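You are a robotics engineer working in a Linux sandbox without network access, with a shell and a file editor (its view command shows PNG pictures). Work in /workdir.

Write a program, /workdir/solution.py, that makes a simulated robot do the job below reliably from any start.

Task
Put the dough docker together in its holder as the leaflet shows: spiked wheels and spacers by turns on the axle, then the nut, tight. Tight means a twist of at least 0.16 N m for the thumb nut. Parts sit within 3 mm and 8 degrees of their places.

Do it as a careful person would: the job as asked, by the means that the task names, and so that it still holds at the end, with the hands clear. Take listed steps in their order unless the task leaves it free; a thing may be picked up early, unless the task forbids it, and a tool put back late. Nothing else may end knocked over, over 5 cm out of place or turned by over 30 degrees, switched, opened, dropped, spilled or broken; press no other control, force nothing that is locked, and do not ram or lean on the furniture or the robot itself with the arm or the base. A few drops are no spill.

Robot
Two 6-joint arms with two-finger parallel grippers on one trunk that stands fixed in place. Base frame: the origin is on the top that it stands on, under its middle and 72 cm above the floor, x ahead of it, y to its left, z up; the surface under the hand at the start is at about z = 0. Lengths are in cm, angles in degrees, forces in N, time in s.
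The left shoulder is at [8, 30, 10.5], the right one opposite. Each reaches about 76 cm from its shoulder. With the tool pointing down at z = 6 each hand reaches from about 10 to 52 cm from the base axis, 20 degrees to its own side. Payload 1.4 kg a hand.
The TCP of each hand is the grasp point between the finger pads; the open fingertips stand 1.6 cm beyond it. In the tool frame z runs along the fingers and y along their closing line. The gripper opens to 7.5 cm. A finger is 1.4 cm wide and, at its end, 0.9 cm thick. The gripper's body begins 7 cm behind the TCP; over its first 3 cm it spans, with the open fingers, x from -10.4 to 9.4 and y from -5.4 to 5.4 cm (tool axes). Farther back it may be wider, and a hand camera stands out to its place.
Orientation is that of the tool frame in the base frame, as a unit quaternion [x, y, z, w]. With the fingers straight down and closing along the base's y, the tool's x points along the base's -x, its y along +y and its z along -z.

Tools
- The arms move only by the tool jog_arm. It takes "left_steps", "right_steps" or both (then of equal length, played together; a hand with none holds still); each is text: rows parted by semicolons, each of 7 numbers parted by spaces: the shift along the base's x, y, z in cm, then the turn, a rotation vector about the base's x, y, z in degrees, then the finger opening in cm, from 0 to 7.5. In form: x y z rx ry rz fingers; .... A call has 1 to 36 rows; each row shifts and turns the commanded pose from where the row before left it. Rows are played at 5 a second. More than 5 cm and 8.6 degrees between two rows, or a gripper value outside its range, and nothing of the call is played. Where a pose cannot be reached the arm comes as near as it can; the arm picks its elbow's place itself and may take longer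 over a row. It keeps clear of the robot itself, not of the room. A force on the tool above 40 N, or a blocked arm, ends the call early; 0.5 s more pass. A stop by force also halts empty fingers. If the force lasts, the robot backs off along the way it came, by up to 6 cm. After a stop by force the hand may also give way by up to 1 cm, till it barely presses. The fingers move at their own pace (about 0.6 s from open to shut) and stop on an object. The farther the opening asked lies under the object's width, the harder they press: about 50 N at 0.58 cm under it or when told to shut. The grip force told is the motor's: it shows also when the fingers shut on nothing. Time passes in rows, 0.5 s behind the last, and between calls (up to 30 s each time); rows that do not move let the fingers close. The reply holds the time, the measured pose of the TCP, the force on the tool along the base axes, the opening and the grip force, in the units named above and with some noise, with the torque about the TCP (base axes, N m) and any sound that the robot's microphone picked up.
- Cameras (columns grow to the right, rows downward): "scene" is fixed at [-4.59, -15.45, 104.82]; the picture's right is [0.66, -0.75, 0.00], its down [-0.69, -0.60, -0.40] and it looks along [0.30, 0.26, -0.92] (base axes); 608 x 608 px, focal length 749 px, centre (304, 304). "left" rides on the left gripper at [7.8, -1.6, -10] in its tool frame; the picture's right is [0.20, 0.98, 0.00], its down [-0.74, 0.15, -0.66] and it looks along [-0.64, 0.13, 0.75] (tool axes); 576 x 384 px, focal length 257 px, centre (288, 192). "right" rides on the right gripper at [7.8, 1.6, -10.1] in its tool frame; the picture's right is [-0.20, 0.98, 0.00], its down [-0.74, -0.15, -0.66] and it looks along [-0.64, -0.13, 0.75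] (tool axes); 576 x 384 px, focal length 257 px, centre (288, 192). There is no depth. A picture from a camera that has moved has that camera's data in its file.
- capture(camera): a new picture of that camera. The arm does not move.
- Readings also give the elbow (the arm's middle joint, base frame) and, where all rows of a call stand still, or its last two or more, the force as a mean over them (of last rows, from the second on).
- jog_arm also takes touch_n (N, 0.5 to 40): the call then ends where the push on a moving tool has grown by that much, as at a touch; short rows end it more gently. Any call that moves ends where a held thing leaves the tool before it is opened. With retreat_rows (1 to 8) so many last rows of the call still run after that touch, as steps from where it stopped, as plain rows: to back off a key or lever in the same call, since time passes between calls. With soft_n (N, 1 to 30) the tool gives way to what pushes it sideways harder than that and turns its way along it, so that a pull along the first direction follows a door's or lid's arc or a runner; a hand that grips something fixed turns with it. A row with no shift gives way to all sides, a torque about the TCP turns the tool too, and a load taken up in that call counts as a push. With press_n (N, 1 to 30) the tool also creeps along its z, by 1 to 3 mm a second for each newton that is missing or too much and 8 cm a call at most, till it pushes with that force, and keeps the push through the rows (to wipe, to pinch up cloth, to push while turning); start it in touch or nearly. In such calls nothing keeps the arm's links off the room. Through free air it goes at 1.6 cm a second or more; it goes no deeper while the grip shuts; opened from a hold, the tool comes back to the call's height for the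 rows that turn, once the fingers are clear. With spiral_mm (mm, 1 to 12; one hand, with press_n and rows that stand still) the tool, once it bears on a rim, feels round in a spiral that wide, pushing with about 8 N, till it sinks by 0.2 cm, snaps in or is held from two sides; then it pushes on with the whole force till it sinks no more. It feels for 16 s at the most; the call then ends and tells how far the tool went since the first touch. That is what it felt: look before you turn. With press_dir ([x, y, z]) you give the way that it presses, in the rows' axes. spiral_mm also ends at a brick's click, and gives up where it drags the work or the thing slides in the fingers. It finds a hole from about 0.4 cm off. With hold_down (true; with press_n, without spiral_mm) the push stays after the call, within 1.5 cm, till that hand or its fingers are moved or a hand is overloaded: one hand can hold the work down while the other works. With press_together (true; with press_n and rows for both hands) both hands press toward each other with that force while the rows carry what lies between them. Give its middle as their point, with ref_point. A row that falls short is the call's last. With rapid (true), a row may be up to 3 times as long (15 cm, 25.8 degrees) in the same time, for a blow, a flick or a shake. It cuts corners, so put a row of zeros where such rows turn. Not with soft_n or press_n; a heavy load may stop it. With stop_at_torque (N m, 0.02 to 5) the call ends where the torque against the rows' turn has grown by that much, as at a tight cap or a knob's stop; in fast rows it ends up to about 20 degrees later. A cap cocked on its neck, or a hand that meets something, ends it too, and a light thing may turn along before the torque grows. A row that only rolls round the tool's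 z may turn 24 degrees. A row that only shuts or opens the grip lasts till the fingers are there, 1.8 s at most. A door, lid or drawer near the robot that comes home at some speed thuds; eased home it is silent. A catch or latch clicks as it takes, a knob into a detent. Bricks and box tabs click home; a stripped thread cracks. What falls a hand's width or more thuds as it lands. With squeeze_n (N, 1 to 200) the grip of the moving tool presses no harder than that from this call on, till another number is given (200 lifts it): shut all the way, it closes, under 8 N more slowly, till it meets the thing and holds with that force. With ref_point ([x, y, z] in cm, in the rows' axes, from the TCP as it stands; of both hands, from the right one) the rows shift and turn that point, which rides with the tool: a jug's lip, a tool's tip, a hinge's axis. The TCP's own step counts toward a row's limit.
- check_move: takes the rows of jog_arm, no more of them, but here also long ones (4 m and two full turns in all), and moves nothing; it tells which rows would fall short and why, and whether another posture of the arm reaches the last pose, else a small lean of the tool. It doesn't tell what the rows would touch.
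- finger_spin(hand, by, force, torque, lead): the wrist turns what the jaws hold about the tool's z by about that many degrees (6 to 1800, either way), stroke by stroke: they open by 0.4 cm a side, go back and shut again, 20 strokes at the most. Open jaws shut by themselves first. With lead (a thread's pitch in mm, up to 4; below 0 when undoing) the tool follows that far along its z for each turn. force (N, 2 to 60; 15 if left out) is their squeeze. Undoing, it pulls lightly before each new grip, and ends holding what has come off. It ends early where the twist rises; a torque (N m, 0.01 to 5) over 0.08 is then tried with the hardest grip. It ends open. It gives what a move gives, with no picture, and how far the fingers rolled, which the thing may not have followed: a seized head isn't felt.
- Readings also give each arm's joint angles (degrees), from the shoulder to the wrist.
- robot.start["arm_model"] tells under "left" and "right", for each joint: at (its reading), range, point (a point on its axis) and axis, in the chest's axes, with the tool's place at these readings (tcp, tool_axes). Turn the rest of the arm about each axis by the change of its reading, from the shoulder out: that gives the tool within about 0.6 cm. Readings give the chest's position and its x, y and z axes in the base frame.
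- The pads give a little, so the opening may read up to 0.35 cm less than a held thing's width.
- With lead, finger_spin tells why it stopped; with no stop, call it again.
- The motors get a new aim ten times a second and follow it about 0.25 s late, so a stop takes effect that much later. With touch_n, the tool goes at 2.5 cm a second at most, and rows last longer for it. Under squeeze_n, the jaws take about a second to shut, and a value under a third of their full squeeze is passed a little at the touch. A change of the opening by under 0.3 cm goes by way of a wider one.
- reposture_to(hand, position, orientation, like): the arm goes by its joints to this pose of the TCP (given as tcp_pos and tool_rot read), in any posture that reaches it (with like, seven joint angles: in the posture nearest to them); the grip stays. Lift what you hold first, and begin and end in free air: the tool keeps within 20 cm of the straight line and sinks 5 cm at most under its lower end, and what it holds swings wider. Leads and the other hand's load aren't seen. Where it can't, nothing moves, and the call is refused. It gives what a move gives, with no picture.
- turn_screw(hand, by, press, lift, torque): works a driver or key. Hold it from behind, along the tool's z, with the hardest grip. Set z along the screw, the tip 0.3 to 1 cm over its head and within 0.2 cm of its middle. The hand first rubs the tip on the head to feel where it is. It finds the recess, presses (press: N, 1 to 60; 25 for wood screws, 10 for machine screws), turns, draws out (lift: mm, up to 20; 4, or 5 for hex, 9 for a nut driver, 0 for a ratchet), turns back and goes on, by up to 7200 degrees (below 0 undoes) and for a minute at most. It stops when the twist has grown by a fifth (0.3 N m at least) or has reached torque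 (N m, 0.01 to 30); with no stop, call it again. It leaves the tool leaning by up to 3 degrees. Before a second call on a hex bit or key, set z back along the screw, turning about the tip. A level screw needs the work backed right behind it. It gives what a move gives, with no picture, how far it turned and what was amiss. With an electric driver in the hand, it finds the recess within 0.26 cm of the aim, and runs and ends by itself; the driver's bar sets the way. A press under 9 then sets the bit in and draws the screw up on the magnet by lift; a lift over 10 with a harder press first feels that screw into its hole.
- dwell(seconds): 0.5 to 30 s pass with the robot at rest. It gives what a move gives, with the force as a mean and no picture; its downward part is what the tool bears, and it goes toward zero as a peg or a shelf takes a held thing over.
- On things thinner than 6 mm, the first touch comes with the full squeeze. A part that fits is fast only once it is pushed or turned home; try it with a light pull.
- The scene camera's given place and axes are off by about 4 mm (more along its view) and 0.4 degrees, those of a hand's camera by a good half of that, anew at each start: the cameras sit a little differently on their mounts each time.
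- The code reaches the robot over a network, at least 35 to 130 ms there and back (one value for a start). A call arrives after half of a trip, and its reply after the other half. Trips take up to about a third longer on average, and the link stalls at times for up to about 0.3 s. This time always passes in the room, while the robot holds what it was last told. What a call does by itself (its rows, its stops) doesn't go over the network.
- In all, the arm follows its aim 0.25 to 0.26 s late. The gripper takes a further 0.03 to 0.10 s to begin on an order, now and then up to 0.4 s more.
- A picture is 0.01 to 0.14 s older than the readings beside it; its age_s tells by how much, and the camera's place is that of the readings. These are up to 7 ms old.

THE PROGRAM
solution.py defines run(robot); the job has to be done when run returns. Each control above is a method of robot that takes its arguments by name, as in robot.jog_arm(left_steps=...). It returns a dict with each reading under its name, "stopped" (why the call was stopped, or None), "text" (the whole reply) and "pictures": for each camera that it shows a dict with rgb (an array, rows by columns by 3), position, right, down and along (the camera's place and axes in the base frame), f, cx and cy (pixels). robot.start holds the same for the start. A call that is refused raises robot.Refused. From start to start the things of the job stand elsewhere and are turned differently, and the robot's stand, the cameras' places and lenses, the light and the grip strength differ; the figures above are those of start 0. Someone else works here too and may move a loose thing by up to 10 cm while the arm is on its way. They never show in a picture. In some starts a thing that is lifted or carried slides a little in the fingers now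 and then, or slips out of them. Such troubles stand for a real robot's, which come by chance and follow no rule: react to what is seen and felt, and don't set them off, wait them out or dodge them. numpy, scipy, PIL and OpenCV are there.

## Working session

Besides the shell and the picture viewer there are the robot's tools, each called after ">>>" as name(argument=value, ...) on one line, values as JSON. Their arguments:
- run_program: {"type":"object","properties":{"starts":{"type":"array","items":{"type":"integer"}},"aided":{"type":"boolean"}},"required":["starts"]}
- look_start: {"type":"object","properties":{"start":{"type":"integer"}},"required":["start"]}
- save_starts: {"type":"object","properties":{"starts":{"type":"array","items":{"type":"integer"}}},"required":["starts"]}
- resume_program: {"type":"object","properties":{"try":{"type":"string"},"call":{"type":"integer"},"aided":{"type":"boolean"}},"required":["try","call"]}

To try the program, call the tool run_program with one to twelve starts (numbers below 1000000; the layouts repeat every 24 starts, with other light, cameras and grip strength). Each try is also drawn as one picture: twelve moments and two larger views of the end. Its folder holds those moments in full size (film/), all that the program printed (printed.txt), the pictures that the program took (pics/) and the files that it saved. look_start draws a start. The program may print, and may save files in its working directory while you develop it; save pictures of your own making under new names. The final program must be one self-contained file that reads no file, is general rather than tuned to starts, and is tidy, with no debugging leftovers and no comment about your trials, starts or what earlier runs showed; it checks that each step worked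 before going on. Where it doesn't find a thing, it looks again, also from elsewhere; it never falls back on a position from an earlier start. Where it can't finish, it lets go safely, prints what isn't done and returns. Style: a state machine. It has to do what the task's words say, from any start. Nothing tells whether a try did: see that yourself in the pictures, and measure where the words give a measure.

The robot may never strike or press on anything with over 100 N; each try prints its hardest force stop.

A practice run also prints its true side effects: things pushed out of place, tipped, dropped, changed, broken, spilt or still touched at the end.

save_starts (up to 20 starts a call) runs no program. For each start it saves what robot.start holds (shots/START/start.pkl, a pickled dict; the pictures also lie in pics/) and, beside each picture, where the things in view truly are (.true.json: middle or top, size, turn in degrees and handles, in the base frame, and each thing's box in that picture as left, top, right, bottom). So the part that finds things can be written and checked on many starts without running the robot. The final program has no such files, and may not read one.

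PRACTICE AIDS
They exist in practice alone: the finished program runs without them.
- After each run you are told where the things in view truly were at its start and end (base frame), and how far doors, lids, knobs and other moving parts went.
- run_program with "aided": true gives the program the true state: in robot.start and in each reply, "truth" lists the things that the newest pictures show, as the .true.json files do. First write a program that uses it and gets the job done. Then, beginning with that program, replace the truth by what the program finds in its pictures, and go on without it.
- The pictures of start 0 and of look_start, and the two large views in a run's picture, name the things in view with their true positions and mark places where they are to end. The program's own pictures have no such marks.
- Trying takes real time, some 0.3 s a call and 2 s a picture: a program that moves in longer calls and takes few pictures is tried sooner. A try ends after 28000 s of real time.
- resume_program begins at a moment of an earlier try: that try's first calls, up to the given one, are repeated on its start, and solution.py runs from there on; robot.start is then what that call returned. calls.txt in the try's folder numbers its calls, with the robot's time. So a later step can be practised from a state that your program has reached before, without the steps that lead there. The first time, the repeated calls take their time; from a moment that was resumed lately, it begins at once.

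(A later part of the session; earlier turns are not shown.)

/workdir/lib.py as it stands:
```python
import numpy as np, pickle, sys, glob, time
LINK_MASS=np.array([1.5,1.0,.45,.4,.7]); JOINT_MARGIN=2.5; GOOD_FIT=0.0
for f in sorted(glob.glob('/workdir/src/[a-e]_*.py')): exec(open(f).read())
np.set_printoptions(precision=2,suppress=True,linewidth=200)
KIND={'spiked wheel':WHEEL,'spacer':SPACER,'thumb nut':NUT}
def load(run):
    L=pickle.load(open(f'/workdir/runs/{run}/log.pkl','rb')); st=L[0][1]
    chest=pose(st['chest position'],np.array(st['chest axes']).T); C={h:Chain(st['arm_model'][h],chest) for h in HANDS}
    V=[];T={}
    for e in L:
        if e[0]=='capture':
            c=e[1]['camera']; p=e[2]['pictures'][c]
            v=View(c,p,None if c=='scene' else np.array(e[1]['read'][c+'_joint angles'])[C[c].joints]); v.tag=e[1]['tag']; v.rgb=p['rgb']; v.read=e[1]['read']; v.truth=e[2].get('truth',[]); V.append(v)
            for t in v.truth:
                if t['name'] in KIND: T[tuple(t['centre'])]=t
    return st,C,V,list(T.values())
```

```bash
cd /workdir && ls && wc -l src/*.py lib.py && cat src/a_head.py src/b_chain.py src/c_things.py
```

```text
__pycache__
carve.py
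carve2.py
collect.py
dev.py
errfit.py
exp.py
fric.pkl
fric.py
kin.py
last.sh
lib.py
pics
rect.py
runs
sfm.py
shots
show.py
solution.py
src
stack1.py
start0
t1.py
t2.py
t3.py
t4.py
t5.py
t6.py
t7.py
t8.py
track.py
v
vt.py
   62 src/a_head.py
   58 src/b_chain.py
   42 src/c_things.py
  137 src/d_view.py
  114 src/e_world.py
   16 lib.py
  429 total
"""Put the dough docker together: wheels and spacers by turns on the axle, then the nut, tight.

Lengths are in cm and angles in degrees.  Poses are 4 x 4 matrices in the base frame.
"""
from dataclasses import dataclass, field
from enum import Enum, auto

import cv2
import numpy as np
from scipy import ndimage
from scipy.spatial.transform import Rotation

HANDS = ("left", "right")
UP = np.array([0.0, 0.0, 1.0])


# ---------------------------------------------------------------- geometry

def norm(v):
    return np.linalg.norm(v, axis=-1)


def unit(v):
    return v / norm(v)[..., None]


def rotation(vector):
    vector = np.asarray(vector, float)
    return Rotation.from_rotvec(vector.reshape(-1, 3), degrees=True).as_matrix().reshape(*vector.shape, 3)


def turn_between(a, b):
    """The rotation vector, about the base axes, that turns pose a into pose b."""
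    change = b[..., :3, :3] @ np.swapaxes(a[..., :3, :3], -1, -2)
    return Rotation.from_matrix(change.reshape(-1, 3, 3)).as_rotvec(degrees=True).reshape(change.shape[:-1])


def pose(place=(0, 0, 0), axes=np.eye(3)):
    place = np.asarray(place, float)
    result = np.zeros((*np.broadcast_shapes(place.shape[:-1], axes.shape[:-2]), 4, 4))
    result[..., :3, :3], result[..., :3, 3], result[..., 3, 3] = axes, place, 1
    return result


def carry(frame, points):
    """Points given in a frame, in the coordinates that the frame is given in."""
    return np.asarray(points, float) @ np.swapaxes(frame[..., :3, :3], -1, -2) + (
        frame[..., None, :3, 3] if np.ndim(points) > 1 else frame[..., :3, 3])


def heading(azimuth):
    angle = np.radians(azimuth)
    return np.stack([np.cos(angle), np.sin(angle), np.zeros_like(angle)], -1)


def bearing(vector):
    return np.degrees(np.arctan2(vector[..., 1], vector[..., 0]))


def hand_axes(azimuth, lean):
    """Tool axes with level closing line and the fingers leaning from straight down toward an azimuth."""
    return rotation(np.multiply.outer(azimuth, UP)) @ rotation(np.multiply.outer(180 - lean, [0, 1, 0]))


# ---------------------------------------------------------------- the arms

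class Chain:
    """Kinematics of one arm.  `error` holds the joints' zero offsets and their sag under weight."""

    def __init__(self, model, chest):
        self.joints = [i for i, (low, high) in enumerate(model["range"]) if high > low]
        self.at, self.range, points, axes = (np.array(model[key], float)[self.joints]
                                             for key in ("at", "range", "point", "axis"))
        self.points, self.axes = carry(chest, points), unit(axes @ chest[:3, :3].T)
        self.tool = chest @ pose(model["tcp"], Rotation.from_matrix(np.transpose(model["tool_axes"])).as_matrix())
        self.foot = self.points[0] * [1, 1, 0]
        self.error = np.zeros(12)

    def forward(self, q):
        """The tool's pose, and a point on and the direction of each joint's axis."""
        turns = rotation((q - self.at)[..., None] * self.axes)
        links = pose(self.points - (turns @ self.points[..., None])[..., 0], turns)
        for i in range(1, 6):
            links[..., i, :, :] = links[..., i - 1, :, :] @ links[..., i, :, :]
        points = (links[..., :3, :3] @ self.points[..., None])[..., 0] + links[..., :3, 3]
        return links[..., 5, :, :] @ self.tool, points, (links[..., :3, :3] @ self.axes[..., None])[..., 0]

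    def load(self, q):
        """The torque of the arm's weight about each joint, in N m."""
        tool, points, axes = self.forward(q)
        ends = np.concatenate([points[..., 2:, :], (points[..., 5:, :] + tool[..., None, :3, 3]) / 2], -2)
        moments = LINK_MASS[:, None] * (points[..., 1:, :] + ends) / 2
        beyond = np.triu(np.ones((6, 5)), -1)
        levers = beyond @ moments - (beyond @ LINK_MASS)[:, None] * points
        return np.sum(axes * np.cross(levers, -0.098 * UP), -1)

    def true(self, q):
        """As forward, for the arm as it truly stands at the readings q."""
        return self.forward(q + self.error[:6] + self.error[6:] * self.load(q))

    def solve(self, target, seed=None):
        """Readings that truly give the target pose(s), and the misses left in place and in direction."""
        if seed is None:
            swing = (bearing(target[..., :3, 3] - self.foot) - bearing(self.tool[:3, 3] - self.foot)) * self.axes[0, 2]
            seed = np.stack(np.broadcast_arrays(self.at[0] + swing, 5.0, 110.0, 50.0, 90.0, 0.0), -1)
        q = np.array(np.broadcast_to(seed, (*target.shape[:-2], 6)))
        low, high = self.range[:, 0] + JOINT_MARGIN, self.range[:, 1] - JOINT_MARGIN
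        for _ in range(40):
            tool, points, axes = self.true(q)
            shift, twist = target[..., :3, 3] - tool[..., :3, 3], turn_between(tool, target)
            miss = np.concatenate([shift, 0.05 * twist], -1)[..., None]
            slope = np.concatenate([np.radians(np.cross(axes, tool[..., None, :3, 3] - points)), 0.05 * axes], -1)
            for _ in range(2):
                step = np.linalg.solve(slope @ np.swapaxes(slope, -1, -2) + 1e-5 * np.eye(6), slope @ miss)[..., 0]
                slope = slope * ~(((q <= low) & (step < 0)) | ((q >= high) & (step > 0)))[..., None]
            largest = np.abs(step).max(-1, keepdims=True)
            q = np.clip(q + step * 25 / np.maximum(largest, 25), low, high)
            if largest.max() < 0.005:
                break
        return q, norm(shift), norm(twist)


# ---------------------------------------------------------------- the things of the job

def ring(radius, z=0.0, count=32):
    return radius * heading(np.arange(count) * 360 / count) + z * UP


def drum(radius, low, high, top_radius=None, count=32):
    return np.vstack([ring(radius, low, count), ring(top_radius or radius, high, count)])


def block(x0, x1, y0, y1, z0, z1):
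    return np.array([(x, y, z) for x in (x0, x1) for y in (y0, y1) for z in (z0, z1)], float)


@dataclass(frozen=True, eq=False)
class Kind:
    name: str
    radius: float
    height: float
    solids: list            # convex pieces about the middle
    core: float = 0.0       # radius of what is solid seen from above
    widths: tuple = ()      # finger openings that a good grip reads
    opening: float = 0.0
    period: float = 0.0     # the turn after which it looks the same; 0 if round


SPIKE = drum(0.42, 1.75, 2.9, 0.13, 12) @ rotation([0, 90, 0]).T
WHEEL = Kind("wheel", 2.9, 1.4, [drum(1.8, -0.5, 0.5), drum(1.0, -0.7, 0.7)]
             + [SPIKE @ rotation(30 * k * UP).T for k in range(12)], 1.9, (5.2, 6.0), 7.2, 30)
SPACER = Kind("spacer", 0.95, 1.2, [drum(0.95, -0.6, 0.6)], 0.9, (1.5, 2.0), 3.4)
NUT = Kind("nut", 1.6, 1.7, [drum(1.6, -0.45, 0.85)], 1.5, (2.85, 3.3), 4.6)
THREAD = Kind("thread", 0.4, 1.4, [np.vstack([drum(0.4, -1.4, -0.1), ring(0.3)])])
ORDER = [WHEEL, SPACER] * 4 + [WHEEL, NUT]

# The holder with the frame in it, in axes at the foot of the axle with x along the handle.
PLATE = block(-4, 16.5, -3.5, 3.5, 0, 1)
HANDLE = block(6.6, 17.8, -1.2, 1.2, 6.7, 9.1)
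HOLDER = [PLATE, HANDLE, block(-2, 5, -2, 2, 0, 2), block(3.6, 6.6, -2.2, 2.2, 0, 8.4),
          block(12.7, 14.7, -2.3, 2.3, 0, 9.1)]
FIRST_SEAT, AXLE_TOP = 2.0, 15.4
```

```bash
cd /workdir && cat src/d_view.py src/e_world.py lib.py
```

```text
# ---------------------------------------------------------------- pictures

GRID_STEP = 0.25
GRID = np.stack(np.meshgrid(np.arange(-8, 70, GRID_STEP), np.arange(-58, 58, GRID_STEP), [0.0], indexing="ij"), -1)[:, :, 0]


def sample(image, spots, outside=0.0):
    spots = np.asarray(spots, np.float32)
    return cv2.remap(np.asarray(image, np.float32), spots.reshape(-1, spots.shape[-2], 2), None, cv2.INTER_LINEAR,
                     borderValue=outside).reshape(*spots.shape[:-1], *image.shape[2:])


def mean_within(image, inner, outer):
    """The mean of a map of the table over a ring round each cell."""
    steps = np.arange(-int(outer / GRID_STEP), int(outer / GRID_STEP) + 1) * GRID_STEP
    radius = np.hypot(*np.meshgrid(steps, steps))
    kernel = ((radius >= inner) & (radius <= outer)).astype(np.float32)
    return cv2.filter2D(image, -1, kernel / kernel.sum())


class View:
    """One picture, with its colours taken relative to the table's wood."""

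    def __init__(self, camera, picture, q=None):
        self.camera, self.q, self.f = camera, q, picture["f"]
        self.middle = np.array([picture["cx"], picture["cy"]]) - 0.5
        axes = np.transpose([picture[key] for key in ("right", "down", "along")])
        self.told = self.pose = pose(picture["position"], Rotation.from_matrix(axes).as_matrix())
        self.sights, self.settled = [], False
        light = np.log(cv2.GaussianBlur(picture["rgb"].astype(np.float32), (0, 0), 0.7) + 4)
        warmth, bright = light[..., 0] - light[..., 2], light.mean(-1)
        green = light[..., 1] - bright
        wood = (warmth > 0.24) & (warmth < 0.8) & (np.abs(green - 0.03) < 0.06) & (bright > 3.8)
        for _ in range(3):
            tone = [np.median(image[wood]) if wood.any() else 0 for image in (warmth, green, bright)]
            wood = (np.abs(warmth - tone[0]) < 0.15) & (np.abs(green - tone[1]) < 0.05) & (bright > tone[2] - 0.9)
        self.warmth, self.bright, self.wood = warmth - tone[0], bright - tone[2], wood
        self.hidden = np.zeros(wood.shape, np.uint8)

    def pixels(self, points):
        local = (points - self.pose[:3, 3]) @ self.pose[:3, :3]
        return self.middle + self.f * local[..., :2] / np.maximum(local[..., 2:], 0.5)

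    def ray(self, pixel):
        return self.pose[:3, :3] @ np.append((pixel - self.middle) / self.f, 1)

    def at_height(self, pixel, z):
        ray = self.ray(pixel)
        return self.pose[:3, 3] + ray * (z - self.pose[2, 3]) / ray[2]

    def slope(self, point):
        """How a point's pixel changes as the point moves."""
        x, y, z = (point - self.pose[:3, 3]) @ self.pose[:3, :3]
        return self.f / z * np.array([[1, 0, -x / z], [0, 1, -y / z]]) @ self.pose[:3, :3].T

    def cover(self, solids, rim=0):
        """The pixels that some convex solids cover."""
        mask = np.zeros_like(self.hidden)
        for solid in solids:
            ahead = solid[(solid - self.pose[:3, 3]) @ self.pose[:3, 2] > 1]
            if len(ahead) > 2:
                cv2.fillConvexPoly(mask, cv2.convexHull(self.pixels(ahead).round().astype(np.int32)), 1)
        return cv2.dilate(mask, np.ones((2 * rim + 1,) * 2, np.uint8))

    def from_above(self, image, z=0.0, outside=0.0):
        return sample(image, self.pixels(GRID + z * UP), outside)

    def coloured_like(self, kind):
        grey = (self.warmth < -0.22) & (self.warmth > -0.7)
        return {WHEEL: grey & (self.bright > -0.15), SPACER: self.warmth < -0.8, THREAD: grey,
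                NUT: (self.bright < -0.7) & (self.warmth > -0.75) & (self.warmth < 0.1)}[kind]

    def outline(self, solids):
        """Points on the silhouette of some convex solids, and the outward normals there."""
        spots = [self.pixels(solid) for solid in solids]
        corner = np.vstack(spots).min(0) - 1
        mask = np.zeros(np.minimum((np.vstack(spots).max(0) + 1 - corner) * 4, 2000).astype(int)[::-1], np.uint8)
        for spot in spots:
            cv2.fillConvexPoly(mask, cv2.convexHull(((spot - corner) * 4).round().astype(np.int32)), 1)
        line = max(cv2.findContours(mask, cv2.RETR_EXTERNAL, cv2.CHAIN_APPROX_NONE)[0], key=len)[:, 0] / 4 + corner
        along = ndimage.gaussian_filter1d(line, 3, axis=0, order=1, mode="wrap")
        every = max(2, len(line) // 250)
        return line[::every], unit(along[::every, ::-1] * [-1, 1] + 1e-9)

    def match(self, kind, frame, reach):
        """Shift a thing's silhouette onto the edges in the picture: the shift in pixels, and the fit from 0 to 1."""
        points, normals = self.outline([carry(frame, solid) for solid in kind.solids])
        image, contrast = {NUT: (self.bright, 0.8), SPACER: (self.warmth, 1.0)}.get(kind, (self.warmth, 0.4))
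        edges = np.dstack([cv2.Sobel(image, -1, *way) for way in ((1, 0), (0, 1))]) * (0.5 / contrast)
        seen = sample(self.hidden, points, 1) < 0.5
        if seen.mean() < 0.35:
            return np.zeros(2), 0.0
        points, normals, shift = points[seen], normals[seen], np.zeros(2)
        for step, count in ((1.0, int(reach)), (0.3, 3), (0.06, 4)):
            steps = np.arange(-count, count + 1) * step
            shifts = shift + np.stack(np.meshgrid(steps, steps), -1).reshape(-1, 2)
            fits = np.tanh(np.sum(sample(edges, points + shifts[:, None]) * normals, -1)).mean(1)
            shift = shifts[fits.argmax()]
        found = sample(edges, points + shift)
        return shift, np.mean(np.sum(found * normals, -1) / (norm(found) + 0.1))

    def measure(self, kind, place, reach=3, yaw=None):
        """Look for an upright thing near a place."""
        def trial(turn, within):
            return (*self.match(kind, pose(place, rotation(turn * UP)), within), turn)

        if kind.period and yaw is None:
            yaw = max((trial(turn, reach) for turn in np.arange(0, kind.period, 5)), key=lambda t: t[1])[2]
        turns = yaw + np.array([-2.0, 0, 2]) if kind.period else [0.0]
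        shift, fit, yaw = max((trial(turn, reach) for turn in turns), key=lambda t: t[1])
        return Sight(kind, self.pixels(place) + shift, fit, yaw)

    def parts(self):
        """The parts that lie on the table in this picture."""
        found, wood = [], self.from_above(self.wood)
        for kind in (WHEEL, SPACER, NUT):
            like = self.from_above(self.coloured_like(kind) & (self.hidden == 0), kind.height / 2)
            around = (kind.radius + 0.6, kind.radius + 1.5)
            score = mean_within(like, 0, kind.core) - mean_within(like, *around)
            peaks = (score > 0.55) & (score == ndimage.maximum_filter(score, int(2 * kind.radius / GRID_STEP)))
            for place in GRID[peaks & (mean_within(wood, *around) > 0.4)] + kind.height / 2 * UP:
                scale = self.f / norm(place - self.pose[:3, 3])
                if scale * kind.radius > 4 and all(norm(self.pixels(place) - s.pixel) > scale for s in found):
                    sight = self.measure(kind, place, 2 + 0.5 * scale)
                    found.append(self.measure(kind, self.at_height(sight.pixel, place[2]), 1, sight.yaw))
        return [sight for sight in found if sight.fit > GOOD_FIT]


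@dataclass(eq=False)
class Sight:
    kind: Kind
    pixel: np.ndarray
    fit: float
    yaw: float = 0.0
    mark: object = None


# ---------------------------------------------------------------- what is where, and how the readings err

MOUNT_DOUBT = [0.25] * 3 + [0.2] * 3
ARM_DOUBT = [2.0] * 6 + [0.0001, 0.1, 0.1, 0.3, 0.3, 0.3]
SCENE_DOUBT = [0.4] * 3 + [0.4, 0.4, 0.8]
SHAKE = np.array([0.06] * 3 + [0.02] * 3)       # what one picture's pose has of its own
SLOTS = {"left": slice(0, 18), "right": slice(18, 36), "scene": slice(36, 42)}


@dataclass(eq=False)
class Mark:
    """A thing that stands still while it is seen from several places."""
    kind: Kind
    place: np.ndarray
    yaw: float = 0.0
    there: bool = True
    sightings: int = 0
    failures: int = 0


class World:
    """Fits the places of the things and the errors of arms and cameras to all pictures together."""

    def __init__(self, chains):
        self.chains, self.views, self.marks = chains, [], []
        self.errors = np.zeros(42)
        self.doubt = np.array((ARM_DOUBT + MOUNT_DOUBT) * 2 + SCENE_DOUBT)
        self.spread = np.diag(self.doubt ** 2)

    def loose(self, kind=None):
        return [m for m in self.marks if m.there and m.kind is not THREAD and kind in (None, m.kind)]

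    def add(self, mark):
        self.marks.append(mark)
        self.spread = np.pad(self.spread, (0, 3))
        self.spread[-3:, -3:] = np.diag([1.0, 1.0, 0.0004])
        return mark

    def place_camera(self, view):
        """Set the view's true pose.  Returns how each error turns (radians) and shifts the camera."""
        errors = self.errors[SLOTS[view.camera]]
        view.pose = view.told @ pose(errors[-3:], rotation(errors[-6:-3]))
        turns, through = np.zeros((2, 0, 3))
        if view.camera in self.chains:
            chain = self.chains[view.camera]
            chain.error = errors[:12]
            tool, points, axes = chain.true(view.q)
            view.pose = tool @ np.linalg.inv(chain.forward(view.q)[0]) @ view.pose
            turns, through = np.vstack([axes, axes * chain.load(view.q)[:, None]]), np.vstack([points, points])
        turns = np.radians(np.vstack([turns, view.pose[:3, :3].T]))
        shifts = np.cross(np.vstack([through, [view.pose[:3, 3]] * 3]), turns)
        return np.vstack([turns, np.zeros((3, 3))]), np.vstack([shifts, view.pose[:3, :3].T])

    def predict(self, view, marks):
        """The marks' pixels in a view, their slopes by all unknowns, and the covariance of their noise."""
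        turns, shifts = self.place_camera(view)
        slopes, noise = np.zeros((len(marks), 2, len(self.spread))), []
        for slope, mark in zip(slopes, marks):
            by_place, column = view.slope(mark.place), 42 + 3 * self.marks.index(mark)
            slope[:, SLOTS[view.camera]] = -by_place @ (np.cross(turns, mark.place) + shifts).T
            slope[:, column:column + 3] = by_place
            noise += [0.2 ** 2 + (norm(by_place[0]) * (0.05 if mark.kind is THREAD else 0.012)) ** 2] * 2
        slopes = slopes.reshape(-1, len(self.spread))
        shake = slopes[:, SLOTS[view.camera]][:, -6:] * SHAKE * (view.camera in self.chains)
        return np.array([view.pixels(m.place) for m in marks]).ravel(), slopes, np.diag(noise) + shake @ shake.T

    def adjust(self, rounds=2):
        for _ in range(rounds):
            heights = [(0, 0, (AXLE_TOP if m.kind is THREAD else m.kind.height / 2) - m.place[2]) for m in self.marks]
            weights = np.concatenate([self.doubt ** -2.0, np.tile([1, 1, 2500], len(self.marks))])
            normal, pull = np.diag(weights), weights * np.append(-self.errors, heights)
            for view in self.views:
                pixels, slopes, noise = self.predict(view, [s.mark for s in view.sights])
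                miss = np.concatenate([s.pixel for s in view.sights]) - pixels
                if view.settled:
                    noise += np.diag(np.repeat(np.maximum(norm(miss.reshape(-1, 2)) - 1, 0) ** 2, 2))
                view.settled = True
                weighted = np.linalg.solve(noise, slopes).T
                normal, pull = normal + weighted @ slopes, pull + weighted @ miss
            self.spread = np.linalg.inv(normal)
            step = self.spread @ pull
            self.errors = self.errors + step[:42]
            for mark, shift in zip(self.marks, step[42:].reshape(-1, 3)):
                mark.place = mark.place + shift
        for view in self.views:
            self.place_camera(view)

    def pair(self, view, sights):
        """The largest set of (sight, mark) pairs that one camera pose explains."""
        marks = [m for m in self.loose() if (m.place - view.pose[:3, 3]) @ view.pose[:3, 2] > 3]
        if not marks:
            return []
        pixels, slopes, noise = self.predict(view, marks)
        options = [(s, m, slice(2 * i, 2 * i + 2)) for s in sights for i, m in enumerate(marks) if s.kind is m.kind]

        def grow(option, expected, spread):
            pairs, total = [], 0.0
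            while True:
                misfit = {}
                for k, (sight, mark, rows) in enumerate(options):
                    if all(sight is not s and mark is not m for s, m in pairs) and (pairs or k == option):
                        miss = sight.pixel - expected[rows]
                        misfit[k] = miss @ np.linalg.solve(spread[rows, rows], miss)
                if not misfit or min(misfit.values()) > 16:
                    return len(pairs) - total / 40, pairs
                sight, mark, rows = options[min(misfit, key=misfit.get)]
                gain = spread[:, rows] @ np.linalg.inv(spread[rows, rows])
                expected, spread = expected + gain @ (sight.pixel - expected[rows]), spread - gain @ spread[rows]
                pairs, total = pairs + [(sight, mark)], total + min(misfit.values())

        spread = slopes @ self.spread @ slopes.T + 4 * noise
        return max((grow(k, pixels, spread) for k in range(len(options))), key=lambda t: t[0], default=(0, []))[1]
import numpy as np, pickle, sys, glob, time
LINK_MASS=np.array([1.5,1.0,.45,.4,.7]); JOINT_MARGIN=2.5; GOOD_FIT=0.0
for f in sorted(glob.glob('/workdir/src/[a-e]_*.py')): exec(open(f).read())
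np.set_printoptions(precision=2,suppress=True,linewidth=200)
KIND={'spiked wheel':WHEEL,'spacer':SPACER,'thumb nut':NUT}
def load(run):
    L=pickle.load(open(f'/workdir/runs/{run}/log.pkl','rb')); st=L[0][1]
    chest=pose(st['chest position'],np.array(st['chest axes']).T); C={h:Chain(st['arm_model'][h],chest) for h in HANDS}
    V=[];T={}
    for e in L:
        if e[0]=='capture':
            c=e[1]['camera']; p=e[2]['pictures'][c]
            v=View(c,p,None if c=='scene' else np.array(e[1]['read'][c+'_joint angles'])[C[c].joints]); v.tag=e[1]['tag']; v.rgb=p['rgb']; v.read=e[1]['read']; v.truth=e[2].get('truth',[]); V.append(v)
            for t in v.truth:
                if t['name'] in KIND: T[tuple(t['centre'])]=t
    return st,C,V,list(T.values())
```

```bash
cd /workdir && cat collect.py dev.py | head -330; cat last.sh vt.py; cat solution.py
```

```text
import numpy as np, pickle, sys, glob
LINK_MASS=np.array([1.5,1.0,.45,.4,.7]); JOINT_MARGIN=2.5
for f in ['a_head','b_chain']: exec(open(f'/workdir/src/{f}.py').read())
np.set_printoptions(precision=2,suppress=True,linewidth=200)
def run(robot):
    sys.stdout=open('out.txt','w',buffering=1)
    st=robot.start; chest=pose(st['chest position'],np.array(st['chest axes']).T)
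    C={h:Chain(st['arm_model'][h],chest) for h in HANDS}; R={'r':st}; log=[('start',st)]
    truth={(t['name'],tuple(t['centre'])):t for t in st['truth']}
    cmd={h:np.array(st[h+'_joint angles'])[C[h].joints] for h in HANDS}
    def goq(h,q,g=0):
        n=int(np.abs(q-cmd[h]).max()/4)+2; qs=cmd[h]+np.linspace(0,1,n+1)[:,None]*(q-cmd[h]); T=C[h].forward(qs)[0]
        rows=np.c_[np.diff(T[:,:3,3],axis=0),turn_between(T[:-1],T[1:]),np.full(n,g)]
        for i in range(0,n,36):
            r=robot.jog_arm(**{h+'_steps':'; '.join(' '.join('%.3f'%v for v in x) for x in rows[i:i+36])}); R['r']=r; cmd[h]=q
            if r['stopped'] or 'out of reach' in r['text']:
                print('!!',r['stopped'],[l for l in r['text'].split('\n') if 'reach' in l]); cmd[h]=np.array(r[h+'_joint angles'])[C[h].joints]; break
    def go(h,p,az,lean,g=0,shot=True,tag=''):
        q,e,w=C[h].solve(pose(p,hand_axes(az,lean))); print(h,np.array(p),az,lean,q,'%.2f %.1f'%(e,w)); goq(h,q,g)
        if shot: cap(h,tag)
    def cap(c,tag=''):
        r=robot.capture(camera=c); log.append(('capture',dict(camera=c,tag=tag,read={k:v for k,v in R['r'].items() if k not in('pictures','text','truth')}),r))
        for t in r['truth']: truth[(t['name'],tuple(t['centre']))]=t
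    try:
        for h,s in (('left',1),('right',-1)): go(h,(36,30*s,22),0,28,shot=False); go(h,(28,44*s,22),32*s,28,shot=False)
        cap('scene')
        rk=[t for t in truth.values() if t['name']=='large panel holder'][0]['centre']; ax=np.array([rk[0]-8.3,rk[1]+27,0])
        for h,s in (('left',1),('right',-1)):
            for x,y,z,az,l in [(30,28,21,-30,22),(38,18,21,-75,25),(34,10,22,-120,25),(20,15,22,-55,25),(13,6,21,-20,25),(14,6,21,-85,25)]:
                go(h,(x,y*s,z),az*s,l,tag='survey')
            base=float(bearing(ax-C[h].foot))
            for d in (-40,0,40): go(h,ax+[0,0,21]-2*heading(base+d),base+d,27,g=5,tag='axle')
            ts=[t for t in truth.values() if t['name'] in (('spiked wheel',) if s>0 else ('spacer','thumb nut'))]
            ts=[t for t in ts if 22<norm(np.array(t['centre'])-C[h].foot)<46 and norm(np.array(t['centre']))>16 and (norm(np.array(t['centre'])-ax)>11)]
            for k,t in enumerate(ts[:3]):
                c=np.array(t['centre'])*[1,1,0]; az=float(bearing(c-C[h].foot))+(0,25,-25)[k] if s>0 else 5.
                go(h,c+[0,0,21],az,22,g=7,shot=False)
                for z in ((12,6) if s>0 else (13,9)): go(h,c+[0,0,z],az,20,g=7,tag='hover')
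                go(h,c+[0,0,21],az,22,g=7,shot=False)
            go(h,(28,44*s,22),32*s,28,shot=False)
    finally: pickle.dump(log,open('log.pkl','wb'))
import numpy as np, pickle, time, os, sys
from scipy.spatial.transform import Rotation as Rot
sys.path.insert(0,'/workdir')
from kin import Kin
np.set_printoptions(precision=2,suppress=True,linewidth=200)
D=Rot.from_quat([0,1,0,0])
BASE={'left':np.array([6,30.]),'right':np.array([6,-30.])}
def ori(h,p,tilt=0,yaw=0,side=0):
    az=np.degrees(np.arctan2(p[1]-BASE[h][1],p[0]-BASE[h][0]))
    return Rot.from_euler('z',az+yaw,degrees=True)*Rot.from_euler('y',-tilt,degrees=True)*Rot.from_euler('x',side,degrees=True)*D
class Dev:
    def __init__(s,robot):
        s.robot=robot; s.r=dict(robot.start); s.log=[('start',robot.start)]
        s.g={h:min(7.5,s.r[h+'_grip_width']+0.02) for h in BASE}
    def pose(s,h): return np.array(s.r[h+'_tcp_pos']),Rot.from_quat(s.r[h+'_tool_rot'])
    def call(s,name,**kw):
        r=getattr(s.robot,name)(**kw)
        if 'time' in r: s.r=r
        s.log.append((name,kw,r)); return r
    def rows(s,h,rows,**kw):
        return s.call('jog_arm',**{h+'_steps':'; '.join(' '.join('%.3f'%v for v in r) for r in rows)},**kw)
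    def rel(s,h,d,w=(0,0,0),g=None,n=None,still=0,step=2.5,**kw):
        d=np.array(d,float); w=np.array(w,float)
        if g is not None: s.g[h]=g
        if n is None: n=int(max(1,np.ceil(np.linalg.norm(d)/step),np.ceil(np.linalg.norm(w)/7)))
        return s.rows(h,[[*(d/n),*(w/n),s.g[h]]]*n+[[0]*6+[s.g[h]]]*still,**kw)
    def go(s,h,p,R,g=None,quiet=False,**kw):
        p0,R0=s.pose(h)
        r=s.rel(h,np.array(p)-p0,(R*R0.inv()).as_rotvec(degrees=True),g,**kw)
        p1,R1=s.pose(h)
        if not quiet: print('go',h,np.array(p),'err',p1-p,(R1*R.inv()).as_rotvec(degrees=True),r[h+'_wrist_force'],r['stopped'],s.extra(r))
        return r
    def extra(s,r):
        return [l for l in r['text'].split('\n') if not l.startswith(('time','left_','right_','chest','stopped')) and 'joints allow' not in l]
    def cap(s,c,tag=''):
        r=s.robot.capture(camera=c); s.log.append(('capture',dict(camera=c,tag=tag,read={k:v for k,v in s.r.items() if k not in('pictures','text','truth')}),r)); return r
    def save(s): pickle.dump(s.log,open('log.pkl','wb'))

def grav(P,A,tcp):
    ms=[(1,1.5,(P[1]+P[2])/2),(2,1.0,(P[2]+P[3])/2),(3,.45,(P[3]+P[4])/2),(4,.4,P[5]),(5,.7,P[5]*.6+tcp*.4)]
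    return np.array([sum(A[j]@np.cross((c-P[j])/100,[0,0,-9.8*m]) for k,m,c in ms if k>=j) for j in range(6)])
class Cal:
    def __init__(s,st,h,run='004_start0'):
        s.K=Kin(st['arm_model'][h]); s.x=pickle.load(open(f'/workdir/runs/{run}/err_{h}.pkl','rb')); s.h=h
    def twist(s,q):
        pp,RR,Pj,A=s.K.fk(q,True)
        J=np.vstack([np.radians(np.cross(A,pp-Pj).T),A.T]); M=np.zeros((6,6)); M[:3,:3]=RR; M[3:,3:]=RR
        return np.hstack([J,J*grav(Pj,A,pp),M,np.eye(6)])@s.x
    def true(s,rd):
        t=s.twist(np.array(rd[s.h+'_joint angles'])[s.K.idx])
        return np.array(rd[s.h+'_tcp_pos'])+t[:3],Rot.from_rotvec(t[3:],degrees=True)*Rot.from_quat(rd[s.h+'_tool_rot'])
    def read(s,p,R,q0=None):
        pr,Rr=np.array(p,float),R
        for _ in range(3):
            q0,e,m=s.K.ik(pr,Rr.as_matrix(),q0); t=s.twist(q0)
            pr=p-t[:3]; Rr=Rot.from_rotvec(-t[3:],degrees=True)*R
        return pr,Rr,q0,m

PLAY=np.array([.35,.65,.6,.55,.5,.4])
class Arm:
    def __init__(s,d,h):
        s.d=d; s.h=h; s.cal=Cal(d.robot.start if 'arm_model' in d.robot.start else pickle.load(open('/workdir/shots/0/start.pkl','rb')),h); s.K=s.cal.K; s.u=np.zeros(6); s.g=d.g[h]; s.sync()
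    def sync(s):
        r=s.d.r; q0=np.array(r[s.h+'_joint angles'])[s.K.idx]; pp,RR,P,A=s.K.fk(q0,True)
        J=np.radians(np.cross(A,pp-P).T); e=np.array(r[s.h+'_tcp_pos'])-pp
        s.q=q0+J.T@np.linalg.solve(J@J.T+np.eye(3)*0.01,e)
    def true(s): return s.cal.true(s.d.r)
    def play(s,qs,free=True,still=0,**kw):
        c=s.q+s.u; p0,R0=s.K.fk(c); rows=[]
        for q in qs:
            p,R=s.K.fk(q); rows.append([*(p-p0),*Rot.from_matrix(R@R0.T).as_rotvec(degrees=True),s.g]); p0,R0=p,R
        rows+=[[0]*6+[s.g]]*still
        r=s.d.rows(s.h,rows,**kw); s.sync(); s.u=qs[-1]-s.q
        if r['stopped'] or s.d.extra(r): print('   !!',r['stopped'],s.d.extra(r))
        if r['stopped']: s.u=np.zeros(6)
        if free: s.u=np.clip(s.u,-1.3*PLAY,1.3*PLAY)
        return r
    def go(s,p,R,g=None,step=2.0,free=True,**kw):
        if g is not None: s.g=g
        p0,R0=s.true(); d=np.array(p)-p0; w=(R*R0.inv()).as_rotvec()
        n=int(max(2,np.ceil(np.linalg.norm(d)/step),np.ceil(np.degrees(np.linalg.norm(w))/5)))+1
        qs=[];q=s.q;u=s.u.copy()
        for k in range(1,n+1):
            f=0.5-0.5*np.cos(np.pi*k/n)
            qn,m=s.cal.read(p0+f*d,Rot.from_rotvec(f*w)*R0,q)[2:]
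            if m.min()<0.5: print('   limit',m)
            u=np.clip(u+3*(qn-q),-PLAY,PLAY); q=qn; qs.append(q+u)
        while len(qs)>34: s.play(qs[:30],free); qs=qs[30:]
        return s.play(qs,free,**kw)
    def err(s,p,R):
        p0,R0=s.true(); return p0-p,(R0*R.inv()).as_rotvec(degrees=True)
    def nudge(s,p,R,free=True,**kw):
        qt=s.cal.read(np.array(p,float),R,s.q)[2]
        _,_,P,A=s.K.fk(s.q,True); pp=s.K.fk(s.q)[0]
        J=np.vstack([np.radians(np.cross(A,pp-P).T)*np.array([[1/.03],[1/.03],[1/.08]]),A.T/.8])
        dq=np.linalg.solve(J.T@J+np.eye(6)/.3**2*0.3,J.T@J@(qt-s.q))
        u=np.clip(s.u+5*dq,-PLAY,PLAY)
        c0=s.q+s.u; c=s.q+dq+u
        return s.play([c0+(c-c0)*f for f in (.5,1)],free,**kw)
    def settle(s,p,R,tol=.06,n=8):
        es=[]
        for k in range(n):
            e,w=s.err(p,R); es.append(np.hypot(e[0],e[1]))
            if np.hypot(e[0],e[1])<tol and abs(e[2])<2*tol: break
            s.nudge(p,R)
        print('settle',np.array(es),*s.err(p,R))
    def grip(s,g,**kw):
        s.g=g; r=s.play([s.q+s.u],still=kw.pop('still',1),**kw); print('grip',g,r[s.h+'_grip_width'],r[s.h+'_grasp_force'],r['time']); return r
def ori2(az,tilt=20): return Rot.from_euler('z',az,degrees=True)*Rot.from_euler('y',-tilt,degrees=True)*D
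def fwd(az): return np.array([np.cos(np.radians(az)),np.sin(np.radians(az)),0])
d=$(ls -d /workdir/runs/* | tail -1); sed 's/  */ /g' $d/out.txt | cut -c1-${1:-200}
import numpy as np, pickle, json, cv2
from scipy.spatial.transform import Rotation as Rot
from scipy.optimize import least_squares
np.set_printoptions(precision=2,suppress=True,linewidth=200)
def camR(p): return np.array([p['right'],p['down'],p['along']]).T
def proj(p,X,R=None,t=None):
    R=camR(p) if R is None else R; t=p['position'] if t is None else t
    c=(np.asarray(X,float)-t)@R
    return c[...,:2]/c[...,2:]*p['f']+[p['cx'],p['cy']]
def caps(run):
    L=pickle.load(open(f'runs/{run}/log.pkl','rb'))
    return [(e[1],e[2]['pictures'][e[1]['camera']]) for e in L if e[0]=='capture']
def truth(s):
    th={}
    for c in ['scene','left','right']:
        for t in json.load(open(f'shots/{s}/pics/000_{c}.true.json'))['things']: th[(t['name'],tuple(t['centre'][:2]))]=t
    return list(th.values())
def sheet(ims,cols,fn,gain=1.0):
    h=max(i.shape[0] for i in ims); w=max(i.shape[1] for i in ims)
    rows=(len(ims)+cols-1)//cols
    S=np.zeros((rows*h,cols*w,3),np.uint8)
    for k,i in enumerate(ims): S[k//cols*h:k//cols*h+i.shape[0],k%cols*w:k%cols*w+i.shape[1]]=np.clip(i*gain,0,255)
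    cv2.imwrite(fn,S[...,::-1])
import sys; sys.path.insert(0,'/workdir')
from collect import run
```

```bash
cd /workdir && cat t7.py t8.py; cat shots/0/*/*scene*.true.json 2>/dev/null | head -100; ls shots/0 shots/0/pics
```

```text
from t6 import *
print(np.array([np.r_[m[1],m[2]] for m in ALL[7]['marks']]))
B=['off','flex','mount','marks','base']; K=[k for k in DATA if k[0]!=7]
for ex in ([],['f'],['lash'],['lag'],['link'],['sin'],['scale'],['axes'],['lash','f'],['lash','link'],['lash','sin'],['lash','axes'],['lash','lag']):
    print(ex,np.array([fit(k,B+ex) for k in K]))
for k in K: fit(k,B+['lash','f'],True)
from t6 import *
for k,(C,D,X) in DATA.items():
    sg=np.array([d[6] for d in D]); lag=np.array([d[8] for d in D]); ld=np.array([d[7] for d in D]); o=[]
    for j in range(6):
        m=np.abs(sg[:,j])>.9; A=np.c_[np.ones(m.sum()),sg[m,j]]; x=np.linalg.lstsq(A,lag[m,j],rcond=None)[0]; o.append('%5.2f %4.2f (%.2f)'%(*x,(lag[m,j]-A@x).std()))
    print(k,' | '.join(o))
for s in (4,10,16,23,7,2):
    st=pickle.load(open(f'shots/{s}/start.pkl','rb')); print(st['left_tcp_pos'],st['right_tcp_pos'],st['left_joint angles'],st['right_joint angles'])
{"time_s": 0.0, "things": [{"name": "spiked wheel", "centre": [6.8, 14.6, 0.7], "size": [5.8, 5.8, 1.4], "yaw": 77.0, "tilt": 0, "foot_top_z": [0.0, 1.4], "box": [182, 393, 223, 433]}, {"name": "spacer", "centre": [18.0, -6.4, 0.6], "size": [1.9, 1.9, 1.2], "yaw": 61.0, "tilt": 0, "foot_top_z": [0.0, 1.2], "box": [359, 443, 373, 459]}, {"name": "spiked wheel", "centre": [18.6, 17.7, 0.7], "size": [5.8, 5.8, 1.4], "yaw": 120.0, "tilt": 0, "foot_top_z": [0.0, 1.4], "box": [224, 323, 262, 360]}, {"name": "spacer", "centre": [11.9, -4.0, 0.6], "size": [1.9, 1.9, 1.2], "yaw": -147.0, "tilt": 0, "foot_top_z": [0.0, 1.2], "box":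 [318, 465, 332, 481]}, {"name": "spiked wheel", "centre": [21.3, 8.5, 0.7], "size": [5.8, 5.8, 1.4], "yaw": -12.0, "tilt": 0, "foot_top_z": [0.0, 1.4], "box": [282, 348, 321, 386]}, {"name": "spacer", "centre": [23.5, -8.1, 0.6], "size": [1.9, 1.9, 1.2], "yaw": 54.0, "tilt": 0, "foot_top_z": [0.0, 1.2], "box": [393, 422, 407, 438]}, {"name": "spiked wheel", "centre": [33.3, 24.3, 0.7], "size": [5.8, 5.8, 1.4], "yaw": -145.0, "tilt": 0, "foot_top_z": [0.0, 1.4], "box": [258, 232, 295, 266]}, {"name": "spacer", "centre": [24.3, -13.3, 0.6], "size": [1.9, 1.9, 1.2], "yaw": -151.0, "tilt": 0, "foot_top_z": [0.0, 1.2], "box": [425, 443, 440, 458]}, {"name": "spiked wheel", "centre": [39.6, 14.8, 0.7], "size": [5.8, 5.8, 1.4], "yaw": 154.0, "tilt": 0, "foot_top_z": [0.0, 1.4], "box": [330, 241, 367, 275]}, {"name": "thumb nut", "centre": [31.0, -7.7, 0.9], "size": [3.2, 3.2, 1.7], "yaw": -56.0, "tilt": 0, "foot_top_z": [0.0, 1.7], "box": [419, 377, 442, 401]}, {"name": "roof panel", "centre": [38.0, -25.0, 4.9], "size": [13.2, 0.6, 8.1], "yaw": -90.0, "tilt": 0, "foot_top_z": [0.8, 8.9], "box": [519, 384, 603, 462]}, {"name": "roof panel", "centre": [42.5, -25.0, 4.9], "size": [13.2, 0.6, 8.1], "yaw": -90.0, "tilt": 0, "foot_top_z": [0.8, 8.9], "box": [537, 360, 608, 433]}, {"name": "window gable", "centre": [33.5, -25.0, 5.7], "size": [14.1, 0.6, 9.8], "yaw": -90.0, "tilt": 0, "foot_top_z": [0.8, 10.6], "box": [504, 414, 583, 482]}, {"name": "door gable", "centre": [29.0, -25.0, 5.7], "size": [14.1, 0.6, 9.8], "yaw": -90.0, "tilt": 0, "foot_top_z": [0.8, 10.6], "box": [485, 439, 560, 505]}, {"name": "large panel holder", "centre": [31.3, -25.0, 1.0], "size": [16.0, 26.0, 1.9], "yaw": -90.0, "tilt": 0, "foot_top_z": [0.0, 1.9], "box": [428, 365, 605, 570]}, {"name": "gingerbread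 wall", "centre": [24.5, -25.0, 3.3], "size": [13.0, 0.6, 5.0], "yaw": -90.0, "tilt": 0, "foot_top_z": [0.8, 5.8], "box": [463, 465, 546, 539]}]}shots/0:
pics
start.pkl

shots/0/pics:
000_left.json
000_left.png
000_left.true.json
000_right.json
000_right.png
000_right.true.json
000_scene.json
000_scene.png
000_scene.true.json
```

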